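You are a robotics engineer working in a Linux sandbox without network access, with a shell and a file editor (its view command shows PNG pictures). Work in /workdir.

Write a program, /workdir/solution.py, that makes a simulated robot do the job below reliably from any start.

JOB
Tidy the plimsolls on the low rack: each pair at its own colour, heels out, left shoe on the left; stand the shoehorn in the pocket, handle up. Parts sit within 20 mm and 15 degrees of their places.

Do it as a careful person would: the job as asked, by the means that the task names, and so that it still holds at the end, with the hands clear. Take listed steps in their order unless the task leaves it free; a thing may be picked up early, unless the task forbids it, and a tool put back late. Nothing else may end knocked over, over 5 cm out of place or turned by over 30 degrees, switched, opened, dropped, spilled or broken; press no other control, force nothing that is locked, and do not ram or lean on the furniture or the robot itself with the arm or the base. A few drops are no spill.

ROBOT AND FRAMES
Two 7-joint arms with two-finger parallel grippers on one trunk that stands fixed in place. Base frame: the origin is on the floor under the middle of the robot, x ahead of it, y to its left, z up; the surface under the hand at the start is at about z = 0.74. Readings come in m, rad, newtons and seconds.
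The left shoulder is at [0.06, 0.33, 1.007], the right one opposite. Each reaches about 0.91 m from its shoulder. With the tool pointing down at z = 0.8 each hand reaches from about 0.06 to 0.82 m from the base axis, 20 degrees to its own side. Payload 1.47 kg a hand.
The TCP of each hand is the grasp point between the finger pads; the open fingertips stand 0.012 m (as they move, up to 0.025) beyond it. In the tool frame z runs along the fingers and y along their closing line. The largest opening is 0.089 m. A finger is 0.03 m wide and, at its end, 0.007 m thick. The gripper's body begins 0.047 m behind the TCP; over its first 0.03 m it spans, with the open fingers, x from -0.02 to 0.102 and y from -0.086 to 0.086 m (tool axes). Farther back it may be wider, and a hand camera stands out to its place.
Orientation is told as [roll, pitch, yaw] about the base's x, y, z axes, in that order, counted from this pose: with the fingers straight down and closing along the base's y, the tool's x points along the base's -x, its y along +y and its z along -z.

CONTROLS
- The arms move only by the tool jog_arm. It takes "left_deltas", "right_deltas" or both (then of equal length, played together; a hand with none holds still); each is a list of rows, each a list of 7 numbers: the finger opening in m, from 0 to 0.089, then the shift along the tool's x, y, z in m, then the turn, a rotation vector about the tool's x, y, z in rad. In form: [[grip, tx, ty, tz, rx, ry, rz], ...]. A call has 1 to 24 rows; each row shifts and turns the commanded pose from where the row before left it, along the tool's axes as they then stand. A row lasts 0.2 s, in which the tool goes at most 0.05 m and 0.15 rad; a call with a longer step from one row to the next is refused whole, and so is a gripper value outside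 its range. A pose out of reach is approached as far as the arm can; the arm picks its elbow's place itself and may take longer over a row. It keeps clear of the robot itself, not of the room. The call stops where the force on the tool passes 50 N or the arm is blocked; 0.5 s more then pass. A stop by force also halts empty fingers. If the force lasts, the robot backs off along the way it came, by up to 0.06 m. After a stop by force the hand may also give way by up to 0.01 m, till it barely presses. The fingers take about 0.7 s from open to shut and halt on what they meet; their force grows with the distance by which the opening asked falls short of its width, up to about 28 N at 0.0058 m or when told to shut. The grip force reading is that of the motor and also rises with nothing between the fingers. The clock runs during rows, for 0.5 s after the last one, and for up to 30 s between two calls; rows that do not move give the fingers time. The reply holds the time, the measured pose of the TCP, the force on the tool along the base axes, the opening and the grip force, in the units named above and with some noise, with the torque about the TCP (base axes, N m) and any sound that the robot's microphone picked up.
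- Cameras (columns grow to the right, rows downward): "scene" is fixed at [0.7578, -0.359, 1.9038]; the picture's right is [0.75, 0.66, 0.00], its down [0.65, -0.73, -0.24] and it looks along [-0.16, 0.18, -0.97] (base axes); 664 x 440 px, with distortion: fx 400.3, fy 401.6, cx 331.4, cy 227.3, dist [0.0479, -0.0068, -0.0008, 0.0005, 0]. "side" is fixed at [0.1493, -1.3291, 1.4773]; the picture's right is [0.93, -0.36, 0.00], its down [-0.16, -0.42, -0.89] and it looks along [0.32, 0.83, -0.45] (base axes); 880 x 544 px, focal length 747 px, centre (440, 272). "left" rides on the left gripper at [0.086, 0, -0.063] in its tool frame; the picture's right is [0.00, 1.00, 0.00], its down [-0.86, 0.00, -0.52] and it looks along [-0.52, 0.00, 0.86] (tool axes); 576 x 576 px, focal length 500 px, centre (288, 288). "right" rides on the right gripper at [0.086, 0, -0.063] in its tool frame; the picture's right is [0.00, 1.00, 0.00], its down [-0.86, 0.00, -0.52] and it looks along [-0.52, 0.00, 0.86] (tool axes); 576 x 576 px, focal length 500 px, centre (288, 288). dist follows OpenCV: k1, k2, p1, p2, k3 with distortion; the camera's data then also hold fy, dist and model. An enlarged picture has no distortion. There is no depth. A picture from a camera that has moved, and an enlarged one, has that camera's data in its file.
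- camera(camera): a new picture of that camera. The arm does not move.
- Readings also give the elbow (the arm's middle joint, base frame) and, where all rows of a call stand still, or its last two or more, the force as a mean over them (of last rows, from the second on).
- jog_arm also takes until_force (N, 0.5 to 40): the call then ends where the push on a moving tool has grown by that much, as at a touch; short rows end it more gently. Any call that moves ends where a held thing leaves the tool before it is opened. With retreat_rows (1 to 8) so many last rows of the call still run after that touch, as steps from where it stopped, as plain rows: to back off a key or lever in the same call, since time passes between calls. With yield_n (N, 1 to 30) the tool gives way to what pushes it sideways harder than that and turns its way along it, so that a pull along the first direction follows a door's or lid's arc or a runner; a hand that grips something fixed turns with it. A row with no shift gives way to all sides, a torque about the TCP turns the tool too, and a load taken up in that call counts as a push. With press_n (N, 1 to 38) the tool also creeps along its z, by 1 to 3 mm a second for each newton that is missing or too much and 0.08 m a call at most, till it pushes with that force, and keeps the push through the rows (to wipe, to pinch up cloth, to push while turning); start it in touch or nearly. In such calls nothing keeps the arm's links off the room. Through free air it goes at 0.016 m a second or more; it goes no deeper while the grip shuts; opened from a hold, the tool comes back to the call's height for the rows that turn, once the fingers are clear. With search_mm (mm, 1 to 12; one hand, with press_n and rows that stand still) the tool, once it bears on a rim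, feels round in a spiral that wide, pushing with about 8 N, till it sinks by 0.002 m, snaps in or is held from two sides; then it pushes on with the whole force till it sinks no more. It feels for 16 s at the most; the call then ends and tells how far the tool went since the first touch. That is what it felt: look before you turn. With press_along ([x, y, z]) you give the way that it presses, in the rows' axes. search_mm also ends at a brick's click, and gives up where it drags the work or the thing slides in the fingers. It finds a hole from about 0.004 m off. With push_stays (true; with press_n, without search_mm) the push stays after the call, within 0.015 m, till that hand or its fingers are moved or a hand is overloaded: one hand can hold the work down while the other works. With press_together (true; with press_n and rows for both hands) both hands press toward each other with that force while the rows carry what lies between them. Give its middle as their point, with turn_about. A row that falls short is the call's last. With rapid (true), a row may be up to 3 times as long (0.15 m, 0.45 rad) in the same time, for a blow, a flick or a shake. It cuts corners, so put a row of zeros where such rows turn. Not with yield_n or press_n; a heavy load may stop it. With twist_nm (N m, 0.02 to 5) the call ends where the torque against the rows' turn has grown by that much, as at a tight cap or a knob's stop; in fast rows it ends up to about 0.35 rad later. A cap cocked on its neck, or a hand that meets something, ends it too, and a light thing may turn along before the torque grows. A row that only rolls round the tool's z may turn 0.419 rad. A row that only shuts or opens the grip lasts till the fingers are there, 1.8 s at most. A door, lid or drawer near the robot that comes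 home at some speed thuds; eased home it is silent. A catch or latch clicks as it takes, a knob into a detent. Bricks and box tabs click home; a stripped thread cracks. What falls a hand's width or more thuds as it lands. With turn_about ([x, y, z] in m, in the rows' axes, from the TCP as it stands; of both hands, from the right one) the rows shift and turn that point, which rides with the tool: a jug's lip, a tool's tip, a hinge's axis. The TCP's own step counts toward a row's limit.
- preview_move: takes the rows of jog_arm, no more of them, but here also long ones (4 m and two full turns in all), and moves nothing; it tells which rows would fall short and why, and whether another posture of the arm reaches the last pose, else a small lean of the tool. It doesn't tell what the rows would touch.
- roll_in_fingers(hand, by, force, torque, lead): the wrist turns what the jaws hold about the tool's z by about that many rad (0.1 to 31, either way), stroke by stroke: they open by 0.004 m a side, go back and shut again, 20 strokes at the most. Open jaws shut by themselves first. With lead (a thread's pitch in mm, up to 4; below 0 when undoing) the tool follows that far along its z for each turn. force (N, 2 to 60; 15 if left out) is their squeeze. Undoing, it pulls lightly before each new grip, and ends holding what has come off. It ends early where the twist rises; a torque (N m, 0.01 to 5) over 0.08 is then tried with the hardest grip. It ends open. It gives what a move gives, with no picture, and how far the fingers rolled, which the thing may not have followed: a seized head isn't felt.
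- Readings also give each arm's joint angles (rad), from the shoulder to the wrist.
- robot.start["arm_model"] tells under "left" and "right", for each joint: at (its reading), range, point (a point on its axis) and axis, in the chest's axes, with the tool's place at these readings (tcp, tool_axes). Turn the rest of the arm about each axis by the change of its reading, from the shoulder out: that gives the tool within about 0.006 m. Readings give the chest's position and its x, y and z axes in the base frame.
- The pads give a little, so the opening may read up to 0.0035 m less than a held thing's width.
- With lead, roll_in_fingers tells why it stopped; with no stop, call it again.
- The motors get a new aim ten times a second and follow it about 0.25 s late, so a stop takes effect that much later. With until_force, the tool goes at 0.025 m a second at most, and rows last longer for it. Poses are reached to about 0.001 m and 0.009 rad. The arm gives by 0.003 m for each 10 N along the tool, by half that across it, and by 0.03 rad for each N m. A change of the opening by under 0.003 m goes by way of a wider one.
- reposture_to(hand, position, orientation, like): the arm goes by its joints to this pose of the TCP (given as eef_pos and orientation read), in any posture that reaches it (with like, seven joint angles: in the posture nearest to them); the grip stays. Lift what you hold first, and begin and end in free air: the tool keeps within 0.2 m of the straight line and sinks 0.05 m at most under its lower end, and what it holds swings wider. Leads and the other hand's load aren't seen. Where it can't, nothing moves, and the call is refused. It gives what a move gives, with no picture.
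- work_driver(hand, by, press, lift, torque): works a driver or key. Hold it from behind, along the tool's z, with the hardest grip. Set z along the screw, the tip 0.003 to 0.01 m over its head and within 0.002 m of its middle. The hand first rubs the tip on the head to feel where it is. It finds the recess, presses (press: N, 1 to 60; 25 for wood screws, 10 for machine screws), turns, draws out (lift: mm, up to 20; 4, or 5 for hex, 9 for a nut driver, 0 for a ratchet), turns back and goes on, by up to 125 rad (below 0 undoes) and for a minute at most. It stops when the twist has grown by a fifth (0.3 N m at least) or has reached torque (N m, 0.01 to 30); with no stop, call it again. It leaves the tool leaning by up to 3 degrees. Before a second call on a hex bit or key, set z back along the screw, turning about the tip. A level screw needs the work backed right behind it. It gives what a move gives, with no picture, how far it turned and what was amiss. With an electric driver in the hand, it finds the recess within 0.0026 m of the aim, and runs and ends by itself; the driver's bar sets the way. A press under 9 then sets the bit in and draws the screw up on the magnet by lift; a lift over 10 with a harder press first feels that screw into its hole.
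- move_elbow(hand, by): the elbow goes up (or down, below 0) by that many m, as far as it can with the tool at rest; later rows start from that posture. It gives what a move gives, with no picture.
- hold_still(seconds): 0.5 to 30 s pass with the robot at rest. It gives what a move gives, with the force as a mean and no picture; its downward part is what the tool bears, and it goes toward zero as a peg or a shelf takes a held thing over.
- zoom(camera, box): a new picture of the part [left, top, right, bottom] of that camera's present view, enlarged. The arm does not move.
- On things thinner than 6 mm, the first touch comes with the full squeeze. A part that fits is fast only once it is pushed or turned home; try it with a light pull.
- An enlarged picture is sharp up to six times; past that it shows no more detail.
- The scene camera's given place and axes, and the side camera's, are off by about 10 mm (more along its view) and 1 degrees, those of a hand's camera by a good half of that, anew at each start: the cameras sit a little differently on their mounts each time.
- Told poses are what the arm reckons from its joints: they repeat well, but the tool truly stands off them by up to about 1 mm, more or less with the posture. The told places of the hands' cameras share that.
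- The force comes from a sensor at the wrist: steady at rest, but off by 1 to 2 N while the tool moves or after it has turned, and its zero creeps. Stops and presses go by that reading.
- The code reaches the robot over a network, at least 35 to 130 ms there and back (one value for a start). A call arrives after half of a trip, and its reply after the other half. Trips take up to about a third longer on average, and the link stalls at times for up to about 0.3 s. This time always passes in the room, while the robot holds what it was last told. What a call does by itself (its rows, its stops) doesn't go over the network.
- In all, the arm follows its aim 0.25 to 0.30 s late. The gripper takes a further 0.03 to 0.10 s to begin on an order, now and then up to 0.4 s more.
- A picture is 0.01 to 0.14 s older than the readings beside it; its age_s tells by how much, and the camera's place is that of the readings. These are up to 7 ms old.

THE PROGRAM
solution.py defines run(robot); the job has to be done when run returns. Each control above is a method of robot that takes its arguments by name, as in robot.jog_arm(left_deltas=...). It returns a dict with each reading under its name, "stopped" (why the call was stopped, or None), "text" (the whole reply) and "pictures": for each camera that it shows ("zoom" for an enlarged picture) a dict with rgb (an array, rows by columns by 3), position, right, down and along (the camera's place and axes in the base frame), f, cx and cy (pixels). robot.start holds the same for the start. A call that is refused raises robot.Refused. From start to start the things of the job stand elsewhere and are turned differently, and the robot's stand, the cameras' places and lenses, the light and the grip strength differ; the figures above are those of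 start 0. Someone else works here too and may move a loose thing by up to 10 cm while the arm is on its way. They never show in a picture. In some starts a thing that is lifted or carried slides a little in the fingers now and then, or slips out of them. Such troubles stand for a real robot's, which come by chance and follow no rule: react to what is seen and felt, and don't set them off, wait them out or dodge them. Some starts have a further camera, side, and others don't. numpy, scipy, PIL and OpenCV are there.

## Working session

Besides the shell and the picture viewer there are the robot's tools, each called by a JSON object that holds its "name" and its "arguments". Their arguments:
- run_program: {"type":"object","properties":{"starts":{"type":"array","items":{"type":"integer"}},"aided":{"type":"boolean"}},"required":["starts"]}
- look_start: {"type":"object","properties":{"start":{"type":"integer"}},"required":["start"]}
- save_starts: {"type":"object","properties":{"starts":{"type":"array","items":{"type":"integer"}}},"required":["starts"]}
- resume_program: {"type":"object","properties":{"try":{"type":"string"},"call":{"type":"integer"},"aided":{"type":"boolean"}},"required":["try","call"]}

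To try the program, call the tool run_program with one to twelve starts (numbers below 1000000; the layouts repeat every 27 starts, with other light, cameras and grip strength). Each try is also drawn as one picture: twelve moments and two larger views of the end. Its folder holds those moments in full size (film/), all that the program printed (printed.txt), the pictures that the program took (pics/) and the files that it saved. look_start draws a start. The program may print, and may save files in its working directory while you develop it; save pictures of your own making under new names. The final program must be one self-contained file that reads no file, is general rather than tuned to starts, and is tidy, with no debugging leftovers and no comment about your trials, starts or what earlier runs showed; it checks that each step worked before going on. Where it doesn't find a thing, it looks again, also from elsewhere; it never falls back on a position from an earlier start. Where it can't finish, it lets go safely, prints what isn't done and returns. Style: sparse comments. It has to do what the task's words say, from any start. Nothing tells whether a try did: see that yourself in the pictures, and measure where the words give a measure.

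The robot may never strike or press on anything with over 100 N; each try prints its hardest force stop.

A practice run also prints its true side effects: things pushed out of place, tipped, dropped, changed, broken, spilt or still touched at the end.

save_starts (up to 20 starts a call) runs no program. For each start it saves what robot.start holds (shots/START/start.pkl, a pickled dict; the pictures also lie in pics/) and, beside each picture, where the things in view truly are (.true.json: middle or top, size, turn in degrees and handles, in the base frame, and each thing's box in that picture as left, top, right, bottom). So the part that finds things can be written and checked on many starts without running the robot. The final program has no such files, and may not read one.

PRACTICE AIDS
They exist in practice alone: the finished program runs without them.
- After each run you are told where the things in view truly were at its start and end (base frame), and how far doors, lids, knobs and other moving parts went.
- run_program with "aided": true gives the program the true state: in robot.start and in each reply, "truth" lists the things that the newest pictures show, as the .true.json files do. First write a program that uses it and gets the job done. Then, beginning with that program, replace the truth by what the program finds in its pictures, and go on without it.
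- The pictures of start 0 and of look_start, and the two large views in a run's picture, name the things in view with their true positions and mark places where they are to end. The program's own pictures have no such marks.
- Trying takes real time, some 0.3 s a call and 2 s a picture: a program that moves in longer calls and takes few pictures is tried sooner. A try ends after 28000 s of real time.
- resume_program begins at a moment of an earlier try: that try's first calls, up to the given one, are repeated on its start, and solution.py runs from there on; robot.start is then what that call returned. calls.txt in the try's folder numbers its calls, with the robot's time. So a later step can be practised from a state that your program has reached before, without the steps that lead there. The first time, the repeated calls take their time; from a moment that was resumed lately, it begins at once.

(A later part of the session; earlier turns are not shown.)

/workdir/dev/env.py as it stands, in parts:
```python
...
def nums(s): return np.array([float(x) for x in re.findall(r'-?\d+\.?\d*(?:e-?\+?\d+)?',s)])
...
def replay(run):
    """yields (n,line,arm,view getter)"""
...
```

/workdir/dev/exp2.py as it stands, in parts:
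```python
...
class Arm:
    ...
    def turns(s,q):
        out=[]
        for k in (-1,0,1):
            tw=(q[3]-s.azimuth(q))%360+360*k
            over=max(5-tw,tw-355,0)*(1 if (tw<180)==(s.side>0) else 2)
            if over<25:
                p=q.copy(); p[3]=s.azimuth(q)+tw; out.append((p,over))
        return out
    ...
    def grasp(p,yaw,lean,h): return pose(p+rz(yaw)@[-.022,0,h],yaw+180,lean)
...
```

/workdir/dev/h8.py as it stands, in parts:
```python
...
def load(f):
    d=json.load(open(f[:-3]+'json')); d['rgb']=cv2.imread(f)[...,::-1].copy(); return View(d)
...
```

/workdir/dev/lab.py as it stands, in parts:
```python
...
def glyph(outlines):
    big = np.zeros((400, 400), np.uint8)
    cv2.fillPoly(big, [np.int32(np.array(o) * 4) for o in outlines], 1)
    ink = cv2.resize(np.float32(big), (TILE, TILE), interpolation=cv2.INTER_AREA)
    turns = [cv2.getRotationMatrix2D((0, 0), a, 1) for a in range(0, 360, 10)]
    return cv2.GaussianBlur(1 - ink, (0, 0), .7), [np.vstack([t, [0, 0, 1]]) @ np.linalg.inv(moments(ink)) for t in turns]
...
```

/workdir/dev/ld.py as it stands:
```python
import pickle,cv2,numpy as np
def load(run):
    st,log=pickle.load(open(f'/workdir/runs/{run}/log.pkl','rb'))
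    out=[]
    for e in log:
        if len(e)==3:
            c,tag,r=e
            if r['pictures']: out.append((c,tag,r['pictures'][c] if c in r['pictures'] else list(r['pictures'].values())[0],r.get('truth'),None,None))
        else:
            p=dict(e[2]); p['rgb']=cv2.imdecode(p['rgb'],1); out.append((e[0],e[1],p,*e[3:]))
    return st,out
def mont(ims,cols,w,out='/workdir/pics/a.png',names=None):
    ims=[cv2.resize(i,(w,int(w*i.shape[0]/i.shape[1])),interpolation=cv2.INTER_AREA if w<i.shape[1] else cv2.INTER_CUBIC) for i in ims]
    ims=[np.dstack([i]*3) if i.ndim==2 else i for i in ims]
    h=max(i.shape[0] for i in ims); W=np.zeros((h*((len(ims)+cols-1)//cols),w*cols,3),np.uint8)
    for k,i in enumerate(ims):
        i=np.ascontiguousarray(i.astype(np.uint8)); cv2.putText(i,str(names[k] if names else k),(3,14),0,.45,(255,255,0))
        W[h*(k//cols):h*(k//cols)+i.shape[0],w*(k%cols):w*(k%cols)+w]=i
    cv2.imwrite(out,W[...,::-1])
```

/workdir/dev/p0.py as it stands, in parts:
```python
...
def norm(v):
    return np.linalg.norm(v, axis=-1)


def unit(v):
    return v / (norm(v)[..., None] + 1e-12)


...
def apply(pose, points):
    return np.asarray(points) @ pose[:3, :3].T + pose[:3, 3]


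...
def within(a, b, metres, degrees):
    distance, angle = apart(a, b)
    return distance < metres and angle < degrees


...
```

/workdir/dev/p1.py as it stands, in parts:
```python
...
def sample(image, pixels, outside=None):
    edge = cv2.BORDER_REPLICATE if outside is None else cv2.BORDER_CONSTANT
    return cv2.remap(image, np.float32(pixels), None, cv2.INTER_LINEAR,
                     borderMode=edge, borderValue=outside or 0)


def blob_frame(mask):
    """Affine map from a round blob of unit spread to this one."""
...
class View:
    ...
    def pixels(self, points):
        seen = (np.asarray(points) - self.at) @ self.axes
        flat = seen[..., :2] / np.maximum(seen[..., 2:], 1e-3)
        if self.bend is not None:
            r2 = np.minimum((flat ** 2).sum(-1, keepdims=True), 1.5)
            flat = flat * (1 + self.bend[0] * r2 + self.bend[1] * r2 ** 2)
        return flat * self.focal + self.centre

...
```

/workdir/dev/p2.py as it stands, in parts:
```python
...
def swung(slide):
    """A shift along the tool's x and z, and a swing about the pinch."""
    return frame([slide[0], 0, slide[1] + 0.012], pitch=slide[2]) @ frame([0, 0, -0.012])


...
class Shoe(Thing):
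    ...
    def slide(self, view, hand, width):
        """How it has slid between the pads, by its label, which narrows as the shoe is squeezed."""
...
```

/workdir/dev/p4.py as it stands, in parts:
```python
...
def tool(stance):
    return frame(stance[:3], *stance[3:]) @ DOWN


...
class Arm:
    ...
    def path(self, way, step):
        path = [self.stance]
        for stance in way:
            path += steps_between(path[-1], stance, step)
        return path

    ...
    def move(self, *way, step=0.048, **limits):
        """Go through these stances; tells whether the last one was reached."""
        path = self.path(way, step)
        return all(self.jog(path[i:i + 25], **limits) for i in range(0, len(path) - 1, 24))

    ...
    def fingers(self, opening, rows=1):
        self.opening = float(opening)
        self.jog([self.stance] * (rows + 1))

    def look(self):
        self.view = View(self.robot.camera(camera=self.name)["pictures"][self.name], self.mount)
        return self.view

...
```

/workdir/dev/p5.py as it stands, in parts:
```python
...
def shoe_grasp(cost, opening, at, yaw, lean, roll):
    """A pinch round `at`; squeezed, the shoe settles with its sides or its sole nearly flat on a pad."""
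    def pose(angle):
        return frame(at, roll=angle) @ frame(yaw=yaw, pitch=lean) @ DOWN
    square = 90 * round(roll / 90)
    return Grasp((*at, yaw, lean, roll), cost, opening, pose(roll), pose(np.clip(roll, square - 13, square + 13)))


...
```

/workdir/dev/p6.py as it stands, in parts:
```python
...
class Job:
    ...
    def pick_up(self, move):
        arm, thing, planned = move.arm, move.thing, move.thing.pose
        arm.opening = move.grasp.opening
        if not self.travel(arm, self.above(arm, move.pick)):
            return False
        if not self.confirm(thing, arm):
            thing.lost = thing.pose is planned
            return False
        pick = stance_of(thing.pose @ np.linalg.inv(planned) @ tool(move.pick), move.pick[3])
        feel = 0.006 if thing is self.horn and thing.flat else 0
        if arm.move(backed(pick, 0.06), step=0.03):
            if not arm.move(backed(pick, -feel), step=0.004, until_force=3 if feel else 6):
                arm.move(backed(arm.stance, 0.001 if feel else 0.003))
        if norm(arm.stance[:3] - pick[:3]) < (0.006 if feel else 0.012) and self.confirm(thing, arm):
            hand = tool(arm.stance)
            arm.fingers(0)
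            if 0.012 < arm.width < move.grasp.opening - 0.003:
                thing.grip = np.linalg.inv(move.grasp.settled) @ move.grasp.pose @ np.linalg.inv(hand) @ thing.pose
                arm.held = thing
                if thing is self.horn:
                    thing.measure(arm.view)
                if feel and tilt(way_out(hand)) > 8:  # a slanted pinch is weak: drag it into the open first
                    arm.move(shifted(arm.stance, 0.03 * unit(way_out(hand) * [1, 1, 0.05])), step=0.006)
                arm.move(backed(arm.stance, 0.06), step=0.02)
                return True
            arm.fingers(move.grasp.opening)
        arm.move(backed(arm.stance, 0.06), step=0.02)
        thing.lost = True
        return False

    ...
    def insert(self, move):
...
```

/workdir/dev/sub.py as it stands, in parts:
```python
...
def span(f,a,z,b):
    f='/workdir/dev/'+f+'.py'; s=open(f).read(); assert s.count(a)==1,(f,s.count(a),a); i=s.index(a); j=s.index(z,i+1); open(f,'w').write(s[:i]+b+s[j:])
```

View /workdir/pics/a.png

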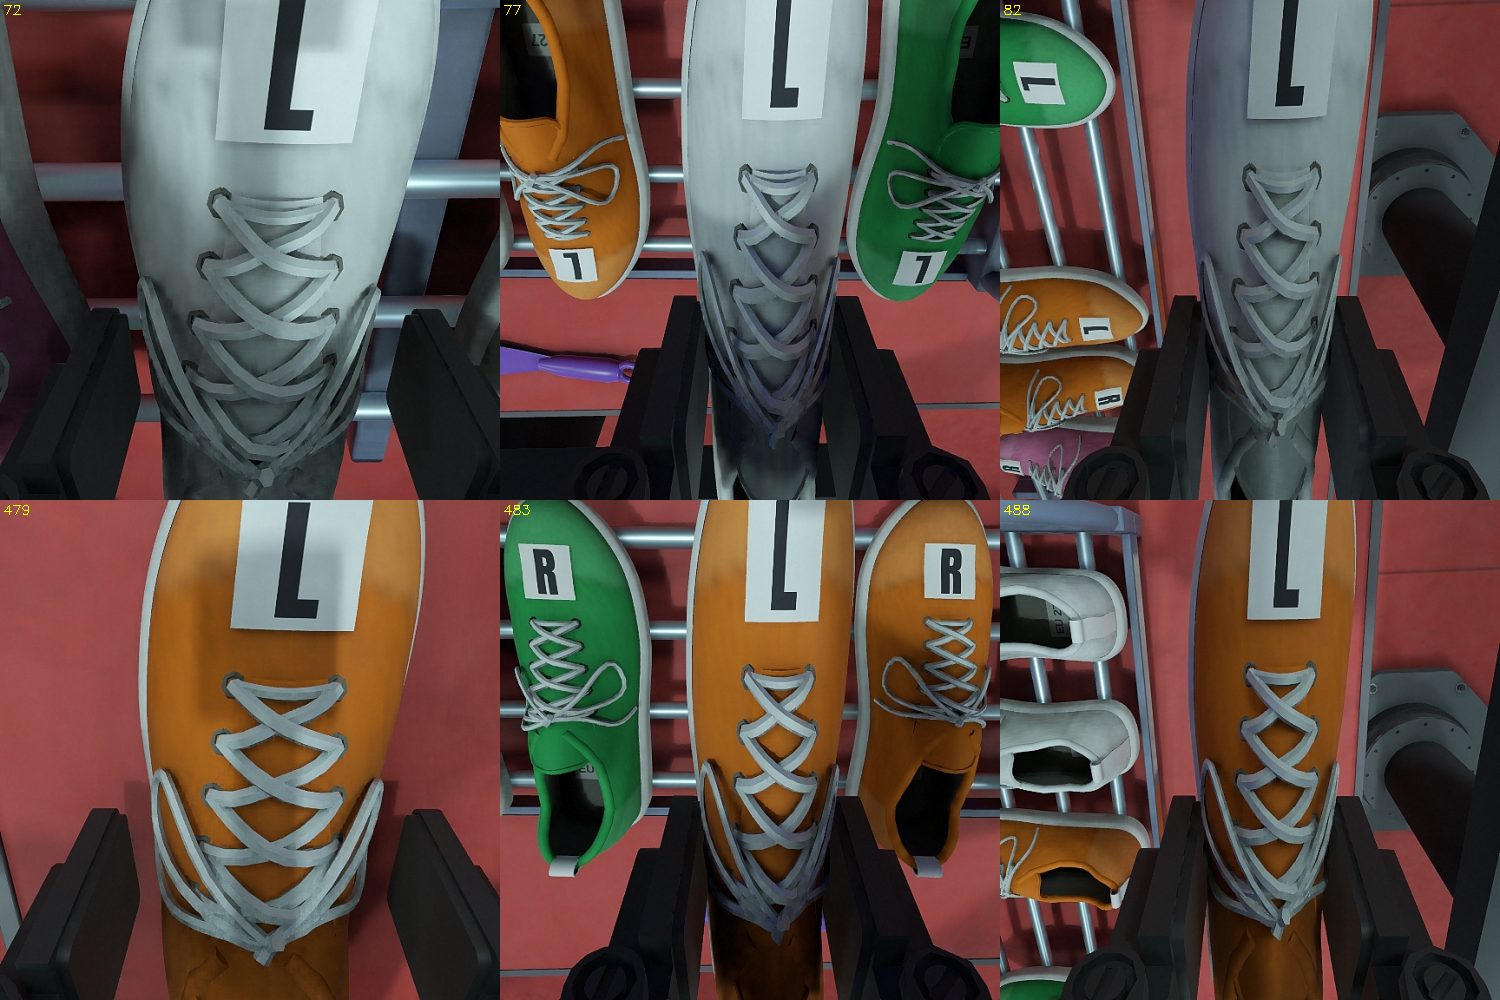

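```bash
cd /workdir/dev; cat p0.py p1.py; cat x3.py; ls ../runs | tail -22
```

```text
"""Sort the plimsolls on the low rack and stand the shoehorn in its pocket."""
import itertools
from collections import Counter, namedtuple
from contextlib import suppress
from functools import cached_property

import cv2
import numpy as np
from scipy.ndimage import map_coordinates, minimum_filter1d
from scipy.optimize import least_squares
from scipy.spatial import KDTree
from scipy.spatial.transform import Rotation

TABLE = 0.74
UP = np.array([0.0, 0.0, 1.0])
RNG = np.random.default_rng(0)


class Stuck(Exception):
    """A step could not be done."""


# ---------------------------------------------------------------- geometry

def norm(v):
    return np.linalg.norm(v, axis=-1)


def unit(v):
    return v / (norm(v)[..., None] + 1e-12)


def wrap(degrees):
    return (degrees + 180) % 360 - 180


def heading(v):
    return np.degrees(np.arctan2(v[1], v[0]))


def frame(at=(0, 0, 0), yaw=0, pitch=0, roll=0):
    angles = np.radians([yaw, pitch, roll])
    (cy, cp, cr), (sy, sp, sr) = np.cos(angles), np.sin(angles)
    return np.array([[cy * cp, cy * sp * sr - sy * cr, cy * sp * cr + sy * sr, at[0]],
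                     [sy * cp, sy * sp * sr + cy * cr, sy * sp * cr - cy * sr, at[1]],
                     [-sp, cp * sr, cp * cr, at[2]],
                     [0, 0, 0, 1]])


def apply(pose, points):
    return np.asarray(points) @ pose[:3, :3].T + pose[:3, 3]


def local(pose, points):
    return (np.asarray(points) - pose[:3, 3]) @ pose[:3, :3]


def apart(a, b):
    """Distance in metres and angle in degrees between two poses."""
    cos = (np.sum(a[:3, :3] * b[:3, :3]) - 1) / 2
    return norm(a[:3, 3] - b[:3, 3]), np.degrees(np.arccos(np.clip(cos, -1, 1)))


def within(a, b, metres, degrees):
    distance, angle = apart(a, b)
    return distance < metres and angle < degrees


def tilt(axis):
    return np.degrees(np.arccos(np.clip(axis[2], -1, 1)))


def first(options):
    return next(filter(None, options), None)


def grid(*axes):
    return np.stack(np.meshgrid(*axes, indexing="ij"), -1).reshape(-1, len(axes))


# ---------------------------------------------------------------- pictures

COLOURS = ("yellow", "blue", "pink", "green", "orange", "white")
TINTS = {  # hue in degrees, saturation
    "yellow": (57, 0.68), "blue": (215, 0.70), "pink": (322, 0.33), "green": (140, 0.62),
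    "orange": (29, 0.72), "white": (170, 0.07), "red": (358, 0.58), "purple": (265, 0.58),
    "steel": (222, 0.32),
}
GLYPHS = {  # outlines in percent of the label
    "L": [[(34.5, 8), (51.3, 8), (51.3, 78), (68.5, 78), (68.5, 92), (34.5, 92)]],
    "R": [[(30.3, 8), (59, 8), (67, 12), (70.5, 23), (69.5, 42), (62.5, 48), (69, 54), (70, 62),
           (70, 92), (53.7, 92), (53.5, 56), (46.8, 53), (46.8, 92), (30.3, 92)],
          [(46.8, 22.5), (54.4, 24), (54.4, 38), (46.8, 39.5)]],
}
Letter = namedtuple("Letter", "side at span paper around")


def chroma(hue, saturation):
    return np.stack([saturation * np.cos(np.radians(hue)), saturation * np.sin(np.radians(hue))], -1)


def hue_and_saturation(rgb):
    return cv2.split(cv2.cvtColor(np.float32(rgb), cv2.COLOR_RGB2HSV))[:2]


def tints(rgb):
    """Soft membership of each pixel in each of the TINTS."""
    centres = np.float32([chroma(*t) for t in TINTS.values()])
    near = 2 * np.tensordot(centres, chroma(*hue_and_saturation(rgb)), (1, 2))
    near -= (centres ** 2).sum(1)[:, None, None]
    weights = np.exp(np.maximum(near - near.max(0), -0.3) / 0.015)
    return dict(zip(TINTS, weights / weights.sum(0)))


def sample(image, pixels, outside=None):
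    edge = cv2.BORDER_REPLICATE if outside is None else cv2.BORDER_CONSTANT
    return cv2.remap(image, np.float32(pixels), None, cv2.INTER_LINEAR,
                     borderMode=edge, borderValue=outside or 0)


def blob_frame(mask):
    """Affine map from a round blob of unit spread to this one."""
    m = cv2.moments(mask)
    spread, axes = np.linalg.eigh(np.array([[m["mu20"], m["mu11"]], [m["mu11"], m["mu02"]]]) / m["m00"])
    out = np.eye(3)
    out[:2, :2] = axes * np.sqrt(np.maximum(spread, 0.01)) @ axes.T
    out[:2, 2] = m["m10"] / m["m00"], m["m01"] / m["m00"]
    return out


class Glyph:
    def __init__(self, side):
        ink = np.zeros((400, 400), np.uint8)
        cv2.fillPoly(ink, [np.int32(np.array(o) * 4) for o in GLYPHS[side]], 1)
        ink = cv2.resize(np.float32(ink[10:-10, 50:-50]), (30, 38), interpolation=cv2.INTER_AREA)
        self.side = side
        self.tile = cv2.GaussianBlur(1 - ink, (0, 0), 0.7)
        back = np.linalg.inv(blob_frame(ink))
        self.turns = np.array([frame(yaw=a)[:3, :3] @ back for a in range(0, 360, 10)])
        spots = grid(range(0, 30, 2), range(0, 38, 2), [1])
        self.spots = spots @ self.turns.transpose(0, 2, 1)
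        shades = self.tile[spots[:, 1], spots[:, 0]]
        self.shades = unit(shades - shades.mean())

    def match(self, patch, blob):
        shades = sample(patch, self.spots @ blob[:2].T)
        likeness = unit(shades - shades.mean(1, keepdims=True)) @ self.shades
        if likeness.max() < 0.85:
            return None
        warp = np.float32(blob @ self.turns[likeness.argmax()])[:2]
        try:
            likeness, warp = cv2.findTransformECC(self.tile, patch, warp, cv2.MOTION_AFFINE,
                                                  (3, 30, 1e-4), None, 1)
        except cv2.error:
            return None
        return (likeness, self.side, warp @ [14.5, 18.5, 1], warp[:, :2] * 40) if likeness > 0.93 else None


ALPHABET = [Glyph(side) for side in GLYPHS]


class View:
    """A picture with its camera; `mount` is the camera's offset from its told place."""

    def __init__(self, picture, mount=np.zeros(6)):
        self.rgb = np.ascontiguousarray(picture["rgb"])
        self.focal = np.array([picture["f"], picture.get("fy", picture["f"])])
        self.centre = np.array([picture["cx"], picture["cy"]]) - 0.5
        self.bend = picture.get("dist")
        u, _, vt = np.linalg.svd(np.array([picture["right"], picture["down"], picture["along"]]).T)
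        self.told = u @ vt, np.array(picture["position"])
        self.remount(mount)

    def remount(self, mount):
        axes, at = self.told
        self.at = at + axes @ mount[:3]
        self.axes = axes @ Rotation.from_rotvec(mount[3:]).as_matrix()

    def pixels(self, points):
        seen = (np.asarray(points) - self.at) @ self.axes
        flat = seen[..., :2] / np.maximum(seen[..., 2:], 1e-3)
        if self.bend is not None:
            r2 = np.minimum((flat ** 2).sum(-1, keepdims=True), 1.5)
            flat = flat * (1 + self.bend[0] * r2 + self.bend[1] * r2 ** 2)
        return flat * self.focal + self.centre

    def shows(self, points, margin=0):
        pixels = self.pixels(points)
        return np.all((pixels >= margin) & (pixels < np.array(self.rgb.shape[1::-1]) - margin), -1)

    def rays(self, pixels):
        flat = (np.asarray(pixels) - self.centre) / self.focal
        return unit(flat @ self.axes[:, :2].T + self.axes[:, 2])

    def on_plane(self, pixels, point, normal=UP):
        rays = self.rays(pixels)
        return self.at + rays * ((point - self.at) @ normal / (rays @ normal))[..., None]

    def colour_at(self, pixels):
        seen = chroma(*hue_and_saturation(np.median(sample(self.rgb, pixels[None]), 1, keepdims=True)))[0, 0]
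        return min(COLOURS, key=lambda name: norm(seen - chroma(*TINTS[name])))

    @cached_property
    def maps(self):
        rgb = cv2.GaussianBlur(self.rgb, (0, 0), 0.8)
        maps = tints(rgb)
        grey = maps["white"] + maps["steel"]
        light = rgb.max(2) / np.float32(np.percentile(rgb.max(2), 80))
        maps["dark"] = np.clip((0.30 + 0.25 * grey - light) / 0.15, 0, 1)
        maps["white"] = maps["white"] * (1 - maps["dark"])
        hue, saturation = hue_and_saturation(rgb)
        glare = (abs(hue - 252) < 18) & (saturation > 0.15) & (light > 0.8) & (cv2.blur(maps["purple"], (41, 41)) > 0.1)
        maps["glossy purple"] = np.maximum(maps["purple"], glare)
        return {name: np.uint8(255 * m) for name, m in maps.items()}

    @cached_property
    def letters(self):
        grey = cv2.GaussianBlur(np.float32(self.rgb.max(2)), (0, 0), 0.6)
        paper = cv2.morphologyEx(grey, cv2.MORPH_CLOSE, np.ones((31, 31)))
        _, blobs, boxes, _ = cv2.connectedComponentsWithStats(np.uint8((grey < 0.62 * paper) & (paper > 45)))
        found = []
        for i, (x, y, w, h, area) in enumerate(boxes):
            if not 35 < area < 9000 or max(w, h) > 190:
                continue
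            corner = max(x - 30, 0), max(y - 30, 0)
            window = slice(corner[1], y + h + 30), slice(corner[0], x + w + 30)
            blob = blob_frame(np.uint8(blobs[window] == i))
            if np.linalg.cond(blob[:2, :2]) > 7 or not 6 < area / np.linalg.det(blob) < 12.3:
                continue
            matches = [m for m in (glyph.match(grey[window], blob) for glyph in ALPHABET) if m]
            if matches:
                _, side, at, span = max(matches, key=lambda m: m[0])
                at = at + corner
                found.append(Letter(side, at, span,
                                    self.colour_at(at + grid([-0.34, 0.34], [-0.3, -0.1, 0.1, 0.3]) @ span.T),
                                    self.colour_at(at + grid([-0.63, 0, 0.63], [-0.7, -0.6, 0.6, 0.7]) @ span.T)))
        return found




_pu = Job.pick_up
def _pick(j, m):
    if m.thing is j.horn or not m.thing.flat or _RN.random() > 0.45: return _pu(j, m)
    for a in _RN.permutation([-55, -45, -35, -22, 20, 32, 42]):
        pose = tool(m.pick) @ np.linalg.inv(swung([0, 0, a]))
        s = [s for _, same, s in j.stances(pose, m.grasp.opening, j.obstacles(m.thing)) if same is m.arm and abs(s[3] - m.pick[3]) < 90]
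        if s:
            _ev("SWING", a); _N["swing"] += 1
            r = _pu(j, m._replace(pick=s[0]))
            if r: m.arm.move(j.above(m.arm, s[0])); m.thing.grip = np.linalg.inv(m.grasp.settled)
            return r
    return _pu(j, m)
Job.pick_up = _pick
024_start11
024_start2
024_start80
025_start10990
025_start11370
025_start11750
025_start12130
025_start13080
025_start13460
025_start14030
025_start14790
025_start14980
025_start15170
025_start15550
025_start15740
026_start11750
027_start11750
027_start13460
027_start14980
027_start15550
028_start14980
029_start14980
```

```bash
cd /workdir/dev; cat > q3.py <<'E'
from env import *
import pickle
out=[]
for run in ('027_start11750','027_start13460','027_start14980','027_start15550'):
    for n,l,arm,g in replay(run):
        if l.startswith('MOVE'):
            w=l.split(); name=w[1:3]; key=nums(l[l.index('['):l.index(']')]); sw=0
        if 'SWING' in l: sw=float(l.split()[-1])
        if ' slide ' in l:
            v=g(); v.letters
            out.append((run[9:],n,name,key,sw,arm.stance,arm.width,v))
pickle.dump(out,open('slides.pkl','wb'))
print(len(out))
E
python3 q3.py; cat > q4.py <<'E'
from env import *
import pickle
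D=pickle.load(open('slides.pkl','rb'))
def slide2(self, view, hand, width):
        middle, right, down = LABELS[self.side]
        sides = np.array([right * width / 0.0505, down])
        def errors(slide, letter):
            ends = view.pixels(apply(hand @ swung(slide) @ self.grip, middle + np.array([sides, -sides]) * 0.42))
            foot, top = letter.at + np.outer([0.42, -0.42], letter.span[:, 1])
            sizes = (np.diag(ends[0] - ends[1]) / 0.84 - np.diag(letter.span)) / norm(letter.span.T)
            return np.r_[(ends[0, 1] - foot) / [25, 3], sizes * [1, top[1] > 5] / 0.04, slide / [0.008, 0.008, 60]]
        fits = [(least_squares(errors, [0, 0, swing], x_scale=[0.001, 0.001, 1], args=[letter]),letter)
                for letter in view.letters if letter.side == self.side and letter.paper == "white"
                for swing in (0, 40, -40)]
        best = min(fits, key=lambda fit: fit[0].cost, default=None)
        return best
for run,n,name,key,sw,st,w,v in D:
    s=Shoe(*name); s.grip=np.linalg.inv(shoe_grasp(0,0,key[:3],*key[3:]).settled)
    a=s.slide(v,tool(st),w); b=slide2(s,v,tool(st),w)
    print(run,n,name[1],key[[0,3,4,5]],'true %3d'%sw,'old',(a*[1000,1000,1]).round(),'new',*((((b[0].x*[1000,1000,1]).round()),'c%.1f'%b[0].cost,'top %.0f'%(b[1].at-.42*b[1].span[:,1])[1]) if b and b[0].cost<40 else ['-']))
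E
python3 q4.py
```

```text
90
11750 47 R [ -0.014 180.      8.      0.   ] true   0 old [-1.  0. -2.] new [-1.  0. -2.] c0.1 top 95
11750 65 L [ -0.014 180.      0.      0.   ] true  32 old [-0.  8. 36.] new [-0.  8. 35.] c0.7 top 342
11750 82 L [ -0.012 180.      8.      8.   ] true   0 old [-0.  0.  1.] new [-0.  0.  1.] c0.4 top 103
11750 98 R [ -0.012 180.     28.     -8.   ] true   0 old [0. 2. 1.] new [0. 2. 1.] c0.1 top 128
11750 115 R [ -0.014 180.      8.      0.   ] true   0 old [-0. -0. -1.] new [-0. -0. -1.] c0.1 top 46
11750 131 R [ -0.014 180.      8.      0.   ] true   0 old [-0.  0. -0.] new [-0.  0. -0.] c0.1 top 48
11750 147 R [ -0.014 180.      8.      0.   ] true   0 old [0. 0. 0.] new [0. 0. 1.] c0.2 top 41
11750 164 L [ -0.014 180.      8.      0.   ] true -22 old [  3.  -2. -24.] new [  3.  -2. -24.] c0.5 top 70
11750 183 L [ -0.012 180.      8.     -8.   ] true  42 old [0. 0. 0.] new -
11750 188 L [ -0.012 180.      8.     -8.   ] true  42 old [ 4. -1. 36.] new [ 3. -2. 36.] c0.3 top 211
11750 227 L [ -0.014 180.      8.      0.   ] true -35 old [  2.  -2. -37.] new [  2.  -2. -37.] c0.5 top 105
11750 243 L [ -0.012 180.      8.      8.   ] true   0 old [ 1. -1. -0.] new [ 1. -0.  0.] c0.7 top 57
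11750 259 L [ -0.014 180.      8.      0.   ] true   0 old [ 0. -0. -0.] new [ 0. -0.  0.] c0.2 top 45
11750 277 R [ -0.014 180.      8.      0.   ] true   0 old [ 0. -1. -1.] new [ 0. -1. -0.] c0.2 top 51
11750 295 L [ -0.014 180.      8.      0.   ] true   0 old [ 2. -0. -0.] new [ 2. -0. -0.] c0.2 top 36
11750 314 L [ -0.014 180.      8.      0.   ] true  42 old [0. 0. 0.] new -
11750 345 R [ -0.014 180.      8.      0.   ] true   0 old [-1.  0. -1.] new [-1.  0. -1.] c0.1 top 96
11750 361 L [ -0.014 180.      8.      0.   ] true   0 old [-0.  0. -4.] new [-0.  0. -4.] c0.4 top 90
13460 60 R [ -0.014 180.      0.      0.   ] true   0 old [0. 0. 0.] new -
13460 77 L [ -0.014 180.      0.      0.   ] true   0 old [  2.  -8. -13.] new [ 3.  0. -1.] c0.4 top -7
13460 82 L [ -0.014 180.      0.      0.   ] true   0 old [  3. -11. -16.] new [ 4.  0. -2.] c0.4 top -4
13460 120 L [ -0.014 180.      8.      0.   ] true   0 old [ 1. -1. -3.] new [ 1. -1. -3.] c0.4 top 13
13460 137 L [ -0.012 180.      8.      8.   ] true  20 old [ 5.  7. 25.] new [ 5.  7. 26.] c1.8 top 45
13460 153 R [ -0.012 180.     18.     -8.   ] true   0 old [ 2. -2. -3.] new [ 2. -2. -3.] c0.3 top 53
13460 170 R [ -0.014 180.      8.      0.   ] true -22 old [  1.   0. -21.] new [  1.   0. -21.] c0.3 top 48
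13460 187 R [ -0.014 180.      8.      0.   ] true   0 old [ 1. -0. -4.] new [ 1. -0. -4.] c0.2 top 112
13460 204 R [ -0.014 180.      8.      0.   ] true -35 old [ -1.   0. -35.] new [ -1.   0. -35.] c0.4 top 153
13460 222 L [ -0.014 180.      8.      0.   ] true   0 old [-0. -0. -2.] new [-0.  0. -1.] c0.2 top 114
13460 240 L [ -0.012 180.      8.     -8.   ] true  32 old [-6. -1. 28.] new [-6. -1. 28.] c0.6 top 297
13460 245 L [ -0.012 180.      8.     -8.   ] true  32 old [-3. -3. 23.] new [-3. -4. 22.] c0.5 top 239
13460 274 L [ -0.014 180.      8.      0.   ] true  32 old [0. 0. 0.] new -
13460 279 L [ -0.014 180.      8.      0.   ] true  32 old [0. 0. 0.] new -
13460 309 L [ -0.012 180.      8.      8.   ] true   0 old [1. 0. 2.] new [1. 0. 2.] c0.1 top 123
13460 327 L [ -0.012 180.     18.      8.   ] true  32 old [0. 0. 0.] new -
13460 332 L [ -0.012 180.     18.      8.   ] true  32 old [0. 0. 0.] new -
13460 368 L [ -0.014 180.      0.      0.   ] true   0 old [-0. -1. -1.] new [-0. -2. -1.] c0.2 top 115
13460 385 L [ -0.014 180.      8.      0.   ] true  32 old [0. 0. 0.] new -
13460 416 R [ -0.014 180.      8.      0.   ] true  20 old [ 2.  8. 26.] new [ 2.  8. 26.] c0.8 top 189
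13460 432 L [ -0.014 180.      8.      0.   ] true   0 old [ 1.  0. -1.] new [ 0.  0. -1.] c0.1 top 113
13460 450 L [ -0.014 180.      8.      0.   ] true   0 old [ 0. -2. -2.] new [ 0. -2. -2.] c0.4 top 12
13460 467 R [ -0.014 180.      8.      0.   ] true   0 old [ 1. -1. -3.] new [ 1. -1. -3.] c0.3 top 11
13460 483 L [ -0.014 180.      8.      0.   ] true   0 old [  5. -14. -19.] new [  6. -14. -19.] c5.0 top 21
13460 488 L [ -0.014 180.      8.      0.   ] true   0 old [  4.  -7. -10.] new [  4.  -7. -10.] c2.6 top 7
13460 529 L [ -0.014 180.      0.      0.   ] true  20 old [-1.  3. 16.] new [-1.  2. 16.] c0.1 top 75
14980 58 R [ -0.014 180.     -8.      0.   ] true   0 old [-1.  1. -1.] new [-1.  1. -1.] c0.0 top 6
14980 77 L [ -0.014 180.    -16.      0.   ] true   0 old [3. 5. 3.] new [3. 5. 3.] c0.3 top 143
14980 96 L [ -0.012 180.     28.     -8.   ] true -22 old [ -2.  -3. -22.] new [ -2.  -3. -22.] c0.2 top 153
14980 115 L [ -0.012 180.      8.      8.   ] true  20 old [-1.  6. 22.] new [-1.  5. 22.] c0.5 top 73
14980 132 R [ -0.014 180.      8.      0.   ] true   0 old [ 1. -0.  0.] new [ 1. -0.  0.] c0.3 top 97
14980 151 R [ -0.012 180.     28.     -8.   ] true -22 old [ -5.   1. -19.] new [ -5.   1. -19.] c0.8 top 144
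14980 168 R [ -0.014 180.     18.      0.   ] true   0 old [ 2. -1.  1.] new [ 2. -1.  1.] c0.4 top 107
14980 185 R [ -0.014 180.     18.      0.   ] true  20 old [ 1. -0. 20.] new [ 1. -0. 20.] c0.2 top 131
14980 212 R [ -0.014 180.      5.    -30.   ] true   0 old [ 4.  1. -5.] new [ 4.  1. -5.] c0.3 top 70
14980 229 R [ -0.012 180.      8.     -8.   ] true  42 old [0. 0. 0.] new -
14980 234 R [ -0.012 180.      8.     -8.   ] true  42 old [0. 0. 0.] new -
14980 266 R [ -0.012 180.      8.      8.   ] true   0 old [ 0. -0.  1.] new [ 1. -0.  1.] c0.4 top 113
14980 282 L [ -0.014 180.      8.      0.   ] true   0 old [1. 0. 2.] new [1. 0. 2.] c0.1 top 94
14980 300 L [ -0.012 180.      0.     -8.   ] true   0 old [2. 1. 4.] new [2. 1. 5.] c0.3 top 107
14980 316 L [ -0.012 180.      8.      8.   ] true   0 old [2. 1. 2.] new [2. 1. 3.] c0.5 top 108
14980 332 L [ -0.014 180.      0.      0.   ] true   0 old [ 1. -0.  1.] new [ 0. -0.  1.] c0.1 top 106
14980 349 R [ -0.014 180.      0.      0.   ] true  20 old [0. 0. 0.] new -
14980 354 R [ -0.014 180.      0.      0.   ] true  20 old [0. 0. 0.] new -
14980 386 L [ -0.014 180.      8.      0.   ] true   0 old [1. 0. 1.] new [1. 0. 2.] c0.2 top 100
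14980 403 R [ -0.014 180.      8.      0.   ] true -35 old [ -2.   1. -32.] new [ -2.   1. -32.] c0.4 top 142
14980 421 L [ -0.014 180.     -8.      0.   ] true   0 old [-0.  0. -3.] new [-1.  0. -3.] c0.0 top 2
14980 449 R [ -0.012 180.      0.     -8.   ] true   0 old [-2. -0. -1.] new [-2.  0. -1.] c0.5 top 26
14980 465 L [ -0.014 180.      8.      0.   ] true   0 old [ 0. -1. -2.] new [ 1. -1. -2.] c0.2 top 10
15550 46 R [ -0.014 180.      8.      0.   ] true   0 old [0. 0. 0.] new -
15550 63 L [ -0.012 180.      8.     -8.   ] true   0 old [ 0. -0.  3.] new [ 0. -0.  3.] c0.3 top 43
15550 81 L [ -0.012 180.      0.      8.   ] true -22 old [  0.  -1. -22.] new [  0.  -1. -22.] c0.2 top 43
15550 90 L [ -0.012 180.      0.      8.   ] true -22 old [  1.  -3. -17.] new [  1.  -3. -17.] c0.5 top 39
15550 133 L [ -0.014 180.      0.      0.   ] true -35 old [  3.  -2. -35.] new [  3.  -2. -35.] c0.6 top 89
15550 138 L [ -0.014 180.      0.      0.   ] true -35 old [ -0.  -3. -23.] new [ -0.  -3. -23.] c0.3 top 77
15550 170 L [ -0.012 180.      8.     -8.   ] true   0 old [ 2. -0.  1.] new [2. 0. 1.] c0.7 top 88
15550 186 R [ -0.014 180.      8.      0.   ] true   0 old [-0. -1. -2.] new [ 0. -1. -2.] c0.3 top 75
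15550 203 R [ -0.012 180.      8.     -8.   ] true   0 old [-1. -1.  1.] new [-0. -1.  1.] c0.6 top 43
15550 220 R [ -0.012 180.      0.     -8.   ] true   0 old [1. 1. 1.] new [1. 1. 1.] c0.4 top 86
15550 236 R [ -0.014 180.      0.      0.   ] true   0 old [ 0. -0.  1.] new [ 0. -0.  1.] c0.0 top 78
15550 255 R [ -0.014 180.      8.      0.   ] true  32 old [0. 0. 0.] new -
15550 260 R [ -0.014 180.      8.      0.   ] true  32 old [-1. -0. 26.] new [-1. -1. 26.] c0.3 top 193
15550 298 R [ -0.012 180.      8.      8.   ] true  20 old [-0.  3. 20.] new [-0.  2. 20.] c0.1 top 137
15550 314 L [ -0.014 180.      8.      0.   ] true   0 old [ 0. -0.  0.] new [ 0. -0.  0.] c0.3 top 82
15550 331 L [ -0.012 180.      0.     -8.   ] true   0 old [2. 1. 3.] new [2. 1. 3.] c0.3 top 84
15550 348 L [ -0.012 180.      0.      8.   ] true   0 old [1. 0. 1.] new [1. 0. 2.] c0.3 top 89
15550 364 L [ -0.014 180.      8.      0.   ] true   0 old [ 1. -0. -1.] new [ 1. -0. -1.] c0.3 top 76
15550 381 R [ -0.014 180.      8.      0.   ] true   0 old [ 1. -0. -1.] new [ 1. -0. -1.] c0.1 top 79
15550 397 L [ -0.014 180.      8.      0.   ] true   0 old [ 0. -0. -1.] new [ 0. -0. -1.] c0.5 top 78
15550 414 L [ -0.014 180.      8.      0.   ] true   0 old [-0. -0.  1.] new [-0. -0.  2.] c0.2 top 34
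15550 431 R [ -0.014 180.      8.      0.   ] true   0 old [-1.  0.  2.] new [-1.  1.  2.] c0.3 top 34
15550 447 L [ -0.014 180.      0.      0.   ] true   0 old [-0.  0.  0.] new [-0.  0.  0.] c0.0 top 20
```

```bash
cd /workdir/dev; cat > q5.py <<'E'
from env import *
import pickle
D=pickle.load(open('slides.pkl','rb'))
ims=[];names=[]
for run,n,name,key,sw,st,w,v in D:
    if (run,n) in (('13460',483),('13460',488),('13460',60),('13460',274),('15550',46),('14980',349),('11750',314),('13460',385)):
        im=v.rgb.copy()
        for L in v.letters:
            q=L.at+np.array([[-.5,-.5],[.5,-.5],[.5,.5],[-.5,.5]])@L.span.T
            cv2.polylines(im,[np.int32(q)],True,(0,255,255),1)
        ims.append(im); names.append(f'{run} {n} sw{sw}')
mont(ims,4,420,names=names)
E
python3 q5.py
```

```text
(no output)
```

View /workdir/pics/a.png

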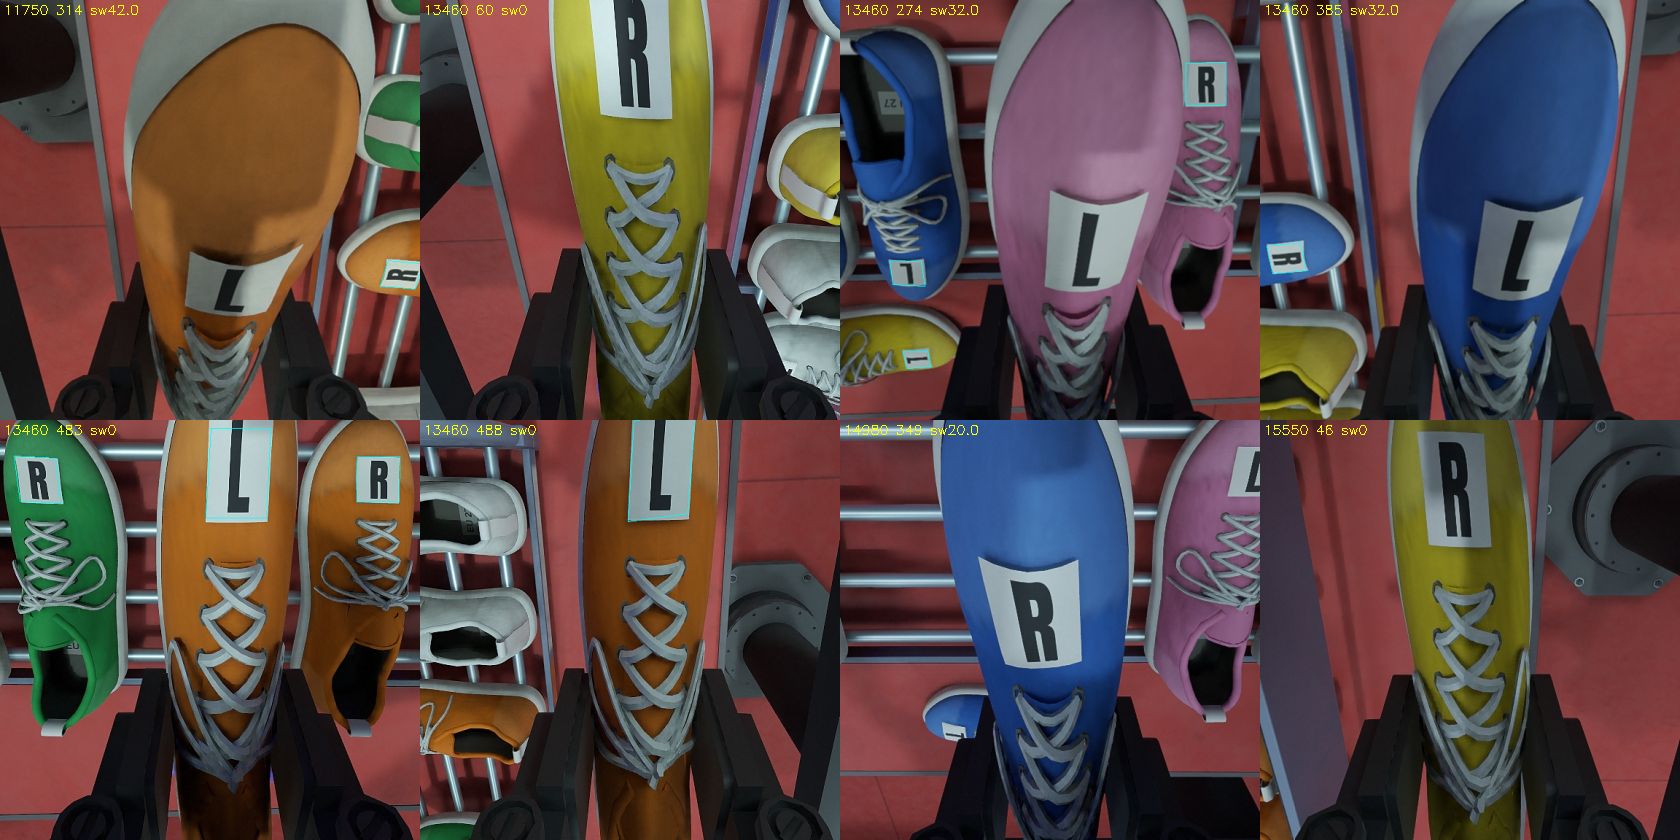

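```bash
cd /workdir/dev; cat > q6.py <<'E'
from env import *
import pickle
D=pickle.load(open('slides.pkl','rb'))
def match(self, patch, blob):
        shades = sample(patch, self.spots @ blob[:2].T)
        l0 = unit(shades - shades.mean(1, keepdims=True)) @ self.shades
        warp = np.float32(blob @ self.turns[l0.argmax()])[:2]
        try: l, warp = cv2.findTransformECC(self.tile, patch, warp, cv2.MOTION_AFFINE,(3, 30, 1e-4), None, 1)
        except cv2.error: l=0
        return "%s %.2f %.2f h%.0f"%(self.side,l0.max(),l,norm(warp[:,1])*40)
for run,n,name,key,sw,st,w,v in D:
    s=Shoe(*name); s.grip=np.linalg.inv(shoe_grasp(0,0,key[:3],*key[3:]).settled)
    if s.slide(v,tool(st),w).any() and n not in(483,488): continue
    grey = cv2.GaussianBlur(np.float32(v.rgb.max(2)), (0, 0), 0.6)
    paper = cv2.morphologyEx(grey, cv2.MORPH_CLOSE, np.ones((31, 31)))
    _, blobs, boxes, _ = cv2.connectedComponentsWithStats(np.uint8((grey < 0.62 * paper) & (paper > 45)))
    for i, (x, y, w, h, area) in enumerate(boxes):
        if not(700<area<9000 and abs(x+w/2-300)<70 and h>45 and w<70 and y<400): continue
        corner = max(x - 30, 0), max(y - 30, 0)
        window = slice(corner[1], y + h + 30), slice(corner[0], x + w + 30)
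        blob = blob_frame(np.uint8(blobs[window] == i))
        if area/np.linalg.det(blob)<5: continue
        print(run,n,name[1],sw,(x,y,w,h,area),'%.1f %.1f'%(np.linalg.cond(blob[:2,:2]),area/np.linalg.det(blob)),*[[match(g,p,blob) for g in ALPHABET] for p in (grey[window],cv2.GaussianBlur(grey[window],(0,0),area**.5/40),cv2.GaussianBlur((grey/paper)[window],(0,0),area**.5/40))])
E
python3 q6.py | sed 's/np.int32//g; s/[()]//g'
```

```text
11750 314 L 42.0 293, 369, 43, 59, 1394 2.2 9.3 ['L 0.78 0.83 h72', 'R 0.66 0.85 h71'] ['L 0.78 0.83 h72', 'R 0.68 0.85 h71'] ['L 0.92 0.98 h71', 'R 0.68 0.86 h71']
13460 60 R 0 267, 0, 49, 148, 4820 3.3 9.9 ['L 0.63 0.64 h155', 'R 0.83 0.87 h167'] ['L 0.65 0.88 h217', 'R 0.86 0.97 h178'] ['L 0.72 0.70 h47', 'R 0.90 0.95 h170']
13460 60 R 0 321, 304, 68, 154, 2435 3.0 6.0 ['L 0.30 0.61 h145', 'R 0.20 0.69 h61'] ['L 0.33 0.63 h145', 'R 0.22 0.77 h8'] ['L 0.47 0.78 h43', 'R 0.36 0.42 h64']
13460 60 R 0 226, 332, 64, 147, 1826 3.5 5.6 ['L 0.48 0.77 h23', 'R 0.30 0.74 h42'] ['L 0.50 0.80 h6', 'R 0.32 0.76 h35'] ['L 0.55 0.82 h13', 'R 0.43 0.76 h21']
13460 274 L 32.0 319, 292, 37, 101, 2140 4.3 9.7 ['L 0.85 0.93 h120', 'R 0.72 0.86 h121'] ['L 0.86 0.94 h119', 'R 0.73 0.86 h121'] ['L 0.89 0.97 h120', 'R 0.78 0.84 h23']
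13460 279 L 32.0 317, 216, 37, 123, 2563 5.2 9.6 ['L 0.86 0.89 h146', 'R 0.71 0.87 h148'] ['L 0.87 0.89 h146', 'R 0.72 0.86 h147'] ['L 0.94 0.98 h146', 'R 0.78 0.85 h21']
13460 327 L 32.0 302, 62, 37, 153, 3234 6.3 9.4 ['L 0.85 0.91 h179', 'R 0.65 0.82 h184'] ['L 0.88 0.92 h178', 'R 0.67 0.77 h25'] ['L 0.95 0.98 h182', 'R 0.77 0.83 h25']
13460 327 L 32.0 227, 331, 49, 143, 1732 4.3 7.1 ['L 0.11 0.66 h113', 'R 0.10 0.51 h9'] ['L 0.10 0.67 h204', 'R 0.10 0.00 h12'] ['L 0.35 0.61 h78', 'R 0.47 0.82 h2']
13460 332 L 32.0 300, 62, 37, 153, 3195 6.3 9.3 ['L 0.84 0.90 h179', 'R 0.67 0.82 h184'] ['L 0.88 0.91 h178', 'R 0.69 0.74 h23'] ['L 0.95 0.98 h182', 'R 0.78 0.84 h25']
13460 332 L 32.0 230, 329, 33, 111, 1191 5.6 9.4 ['L 0.41 0.79 h62', 'R 0.60 0.70 h91'] ['L 0.41 0.85 h40', 'R 0.61 0.72 h89'] ['L 0.79 0.84 h91', 'R 0.72 0.80 h11']
13460 385 L 32.0 331, 302, 45, 98, 2217 3.9 9.4 ['L 0.84 0.89 h119', 'R 0.70 0.85 h118'] ['L 0.85 0.89 h119', 'R 0.71 0.84 h119'] ['L 0.93 0.99 h118', 'R 0.73 0.82 h23']
13460 483 L 0 312, 0, 30, 127, 2133 6.4 9.0 ['L 0.89 0.96 h123', 'R 0.58 0.74 h171'] ['L 0.90 0.96 h125', 'R 0.60 0.72 h371'] ['L 0.92 0.97 h128', 'R 0.61 0.69 h561']
13460 488 L 0 315, 0, 30, 124, 2070 6.3 9.0 ['L 0.89 0.95 h139', 'R 0.56 0.75 h291'] ['L 0.90 0.96 h134', 'R 0.58 0.71 h481'] ['L 0.92 0.97 h135', 'R 0.61 0.71 h369']
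13460 488 L 0 294, 244, 61, 46, 724 1.9 5.7 ['L 0.55 0.75 h46', 'R 0.41 0.68 h50'] ['L 0.57 0.77 h46', 'R 0.43 0.69 h50'] ['L 0.60 0.72 h15', 'R 0.46 0.66 h51']
13460 488 L 0 241, 298, 66, 82, 1718 3.1 9.4 ['L 0.50 0.53 h68', 'R 0.50 0.64 h80'] ['L 0.51 0.57 h56', 'R 0.51 0.67 h74'] ['L 0.58 0.64 h64', 'R 0.55 0.68 h22']
13460 488 L 0 338, 301, 50, 105, 1093 4.3 6.8 ['L 0.60 0.76 h73', 'R 0.56 0.72 h47'] ['L 0.60 0.77 h72', 'R 0.58 0.72 h44'] ['L 0.67 0.80 h74', 'R 0.61 0.76 h43']
14980 229 R 42.0 250, 386, 66, 62, 2495 1.2 9.9 ['L 0.63 0.69 h68', 'R 0.88 0.92 h69'] ['L 0.64 0.71 h68', 'R 0.91 0.94 h69'] ['L 0.74 0.82 h69', 'R 0.92 0.95 h70']
14980 234 R 42.0 255, 374, 64, 67, 2706 1.3 9.9 ['L 0.42 0.53 h41', 'R 0.76 0.84 h75'] ['L 0.43 0.57 h32', 'R 0.79 0.85 h74'] ['L 0.74 0.79 h75', 'R 0.91 0.95 h75']
14980 349 R 20.0 234, 220, 65, 112, 4592 2.2 10.2 ['L 0.65 0.69 h126', 'R 0.86 0.92 h130'] ['L 0.68 0.78 h128', 'R 0.90 0.95 h130'] ['L 0.75 0.84 h130', 'R 0.91 0.96 h131']
14980 354 R 20.0 247, 166, 58, 127, 5009 2.7 10.3 ['L 0.71 0.74 h145', 'R 0.87 0.92 h149'] ['L 0.73 0.77 h147', 'R 0.89 0.93 h148'] ['L 0.78 0.84 h148', 'R 0.92 0.96 h148']
15550 46 R 0 245, 30, 45, 131, 3963 3.6 10.1 ['L 0.62 0.66 h149', 'R 0.88 0.91 h153'] ['L 0.64 0.70 h150', 'R 0.90 0.92 h152'] ['L 0.76 0.77 h62', 'R 0.97 0.99 h154']
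15550 46 R 0 211, 341, 60, 132, 1294 5.8 7.6 ['L 0.51 0.78 h8', 'R 0.39 0.80 h52'] ['L 0.54 0.79 h9', 'R 0.40 0.81 h53'] ['L 0.69 0.84 h12', 'R 0.60 0.82 h55']
15550 46 R 0 302, 346, 50, 144, 1874 4.4 7.2 ['L 0.38 0.68 h119', 'R 0.31 0.46 h72'] ['L 0.39 0.71 h118', 'R 0.32 0.48 h43'] ['L 0.58 0.72 h4', 'R 0.48 0.59 h35']
15550 255 R 32.0 258, 238, 51, 110, 4123 2.3 10.1 ['L 0.61 0.65 h100', 'R 0.88 0.93 h127'] ['L 0.63 0.72 h123', 'R 0.92 0.95 h127'] ['L 0.75 0.83 h126', 'R 0.95 0.97 h127']
```

```bash
cd /workdir; python3 - <<'E'
import sys; sys.path.insert(0,'dev'); from sub import *
sub('p1','''            if not 35 < area < 9000 or max(w, h) > 190:
''','''            if not 35 < area < 9000 or max(w, h) > 190 or y == 0:
''')
sub('p1','''            matches = [m for m in (glyph.match(grey[window], blob) for glyph in ALPHABET) if m]
''','''            patch = grey[window]
            if area > 1200:  # from close by, the hand's shadow falls across it
                patch = cv2.GaussianBlur(patch / (paper[window] + 1), (0, 0), area ** 0.5 / 40)
            matches = [m for m in (glyph.match(patch, blob) for glyph in ALPHABET) if m]
''')
sub('p4','''    def look(self):
''','''    def shut(self, gently):
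        for opening in np.arange(self.opening - 0.006, 0.025, -0.006) if gently else ():
            self.fingers(opening)
        self.fingers(0)

    def look(self):
''')
sub('p6','''            hand = tool(arm.stance)
            arm.fingers(0)
''','''            hand = tool(arm.stance)
            arm.shut(gently=not (thing.flat and within(move.grasp.pose, move.grasp.settled, 0.001, 1)))
''')
E
cd dev; python3 q3.py; cat > q4.py <<'E'
from env import *
import pickle
D=pickle.load(open('slides.pkl','rb'))
for run,n,name,key,sw,st,w,v in D:
    s=Shoe(*name); s.grip=np.linalg.inv(shoe_grasp(0,0,key[:3],*key[3:]).settled)
    a=s.slide(v,tool(st),w)
    if abs(a[2]-sw)>4.5 or not a.any(): print(run,n,name[1],key[[0,3,4,5]],'true %3d'%sw,(a*[1000,1000,1]).round())
E
python3 q4.py
```

```text
90
11750 183 L [ -0.012 180.      8.     -8.   ] true  42 [0. 0. 0.]
11750 188 L [ -0.012 180.      8.     -8.   ] true  42 [ 1. -1. 34.]
13460 60 R [ -0.014 180.      0.      0.   ] true   0 [0. 0. 0.]
13460 77 L [ -0.014 180.      0.      0.   ] true   0 [0. 0. 0.]
13460 82 L [ -0.014 180.      0.      0.   ] true   0 [0. 0. 0.]
13460 245 L [ -0.012 180.      8.     -8.   ] true  32 [-3. -3. 22.]
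13460 279 L [ -0.014 180.      8.      0.   ] true  32 [-1. -1. 21.]
13460 416 R [ -0.014 180.      8.      0.   ] true  20 [ 3.  9. 27.]
13460 483 L [ -0.014 180.      8.      0.   ] true   0 [0. 0. 0.]
13460 488 L [ -0.014 180.      8.      0.   ] true   0 [0. 0. 0.]
14980 77 L [ -0.014 180.    -16.      0.   ] true   0 [4. 6. 5.]
14980 212 R [ -0.014 180.      5.    -30.   ] true   0 [ 4.  1. -5.]
14980 300 L [ -0.012 180.      0.     -8.   ] true   0 [2. 2. 6.]
14980 349 R [ -0.014 180.      0.      0.   ] true  20 [ 8.  8. 29.]
15550 90 L [ -0.012 180.      0.      8.   ] true -22 [  1.  -3. -16.]
15550 138 L [ -0.014 180.      0.      0.   ] true -35 [ -0.  -3. -23.]
```

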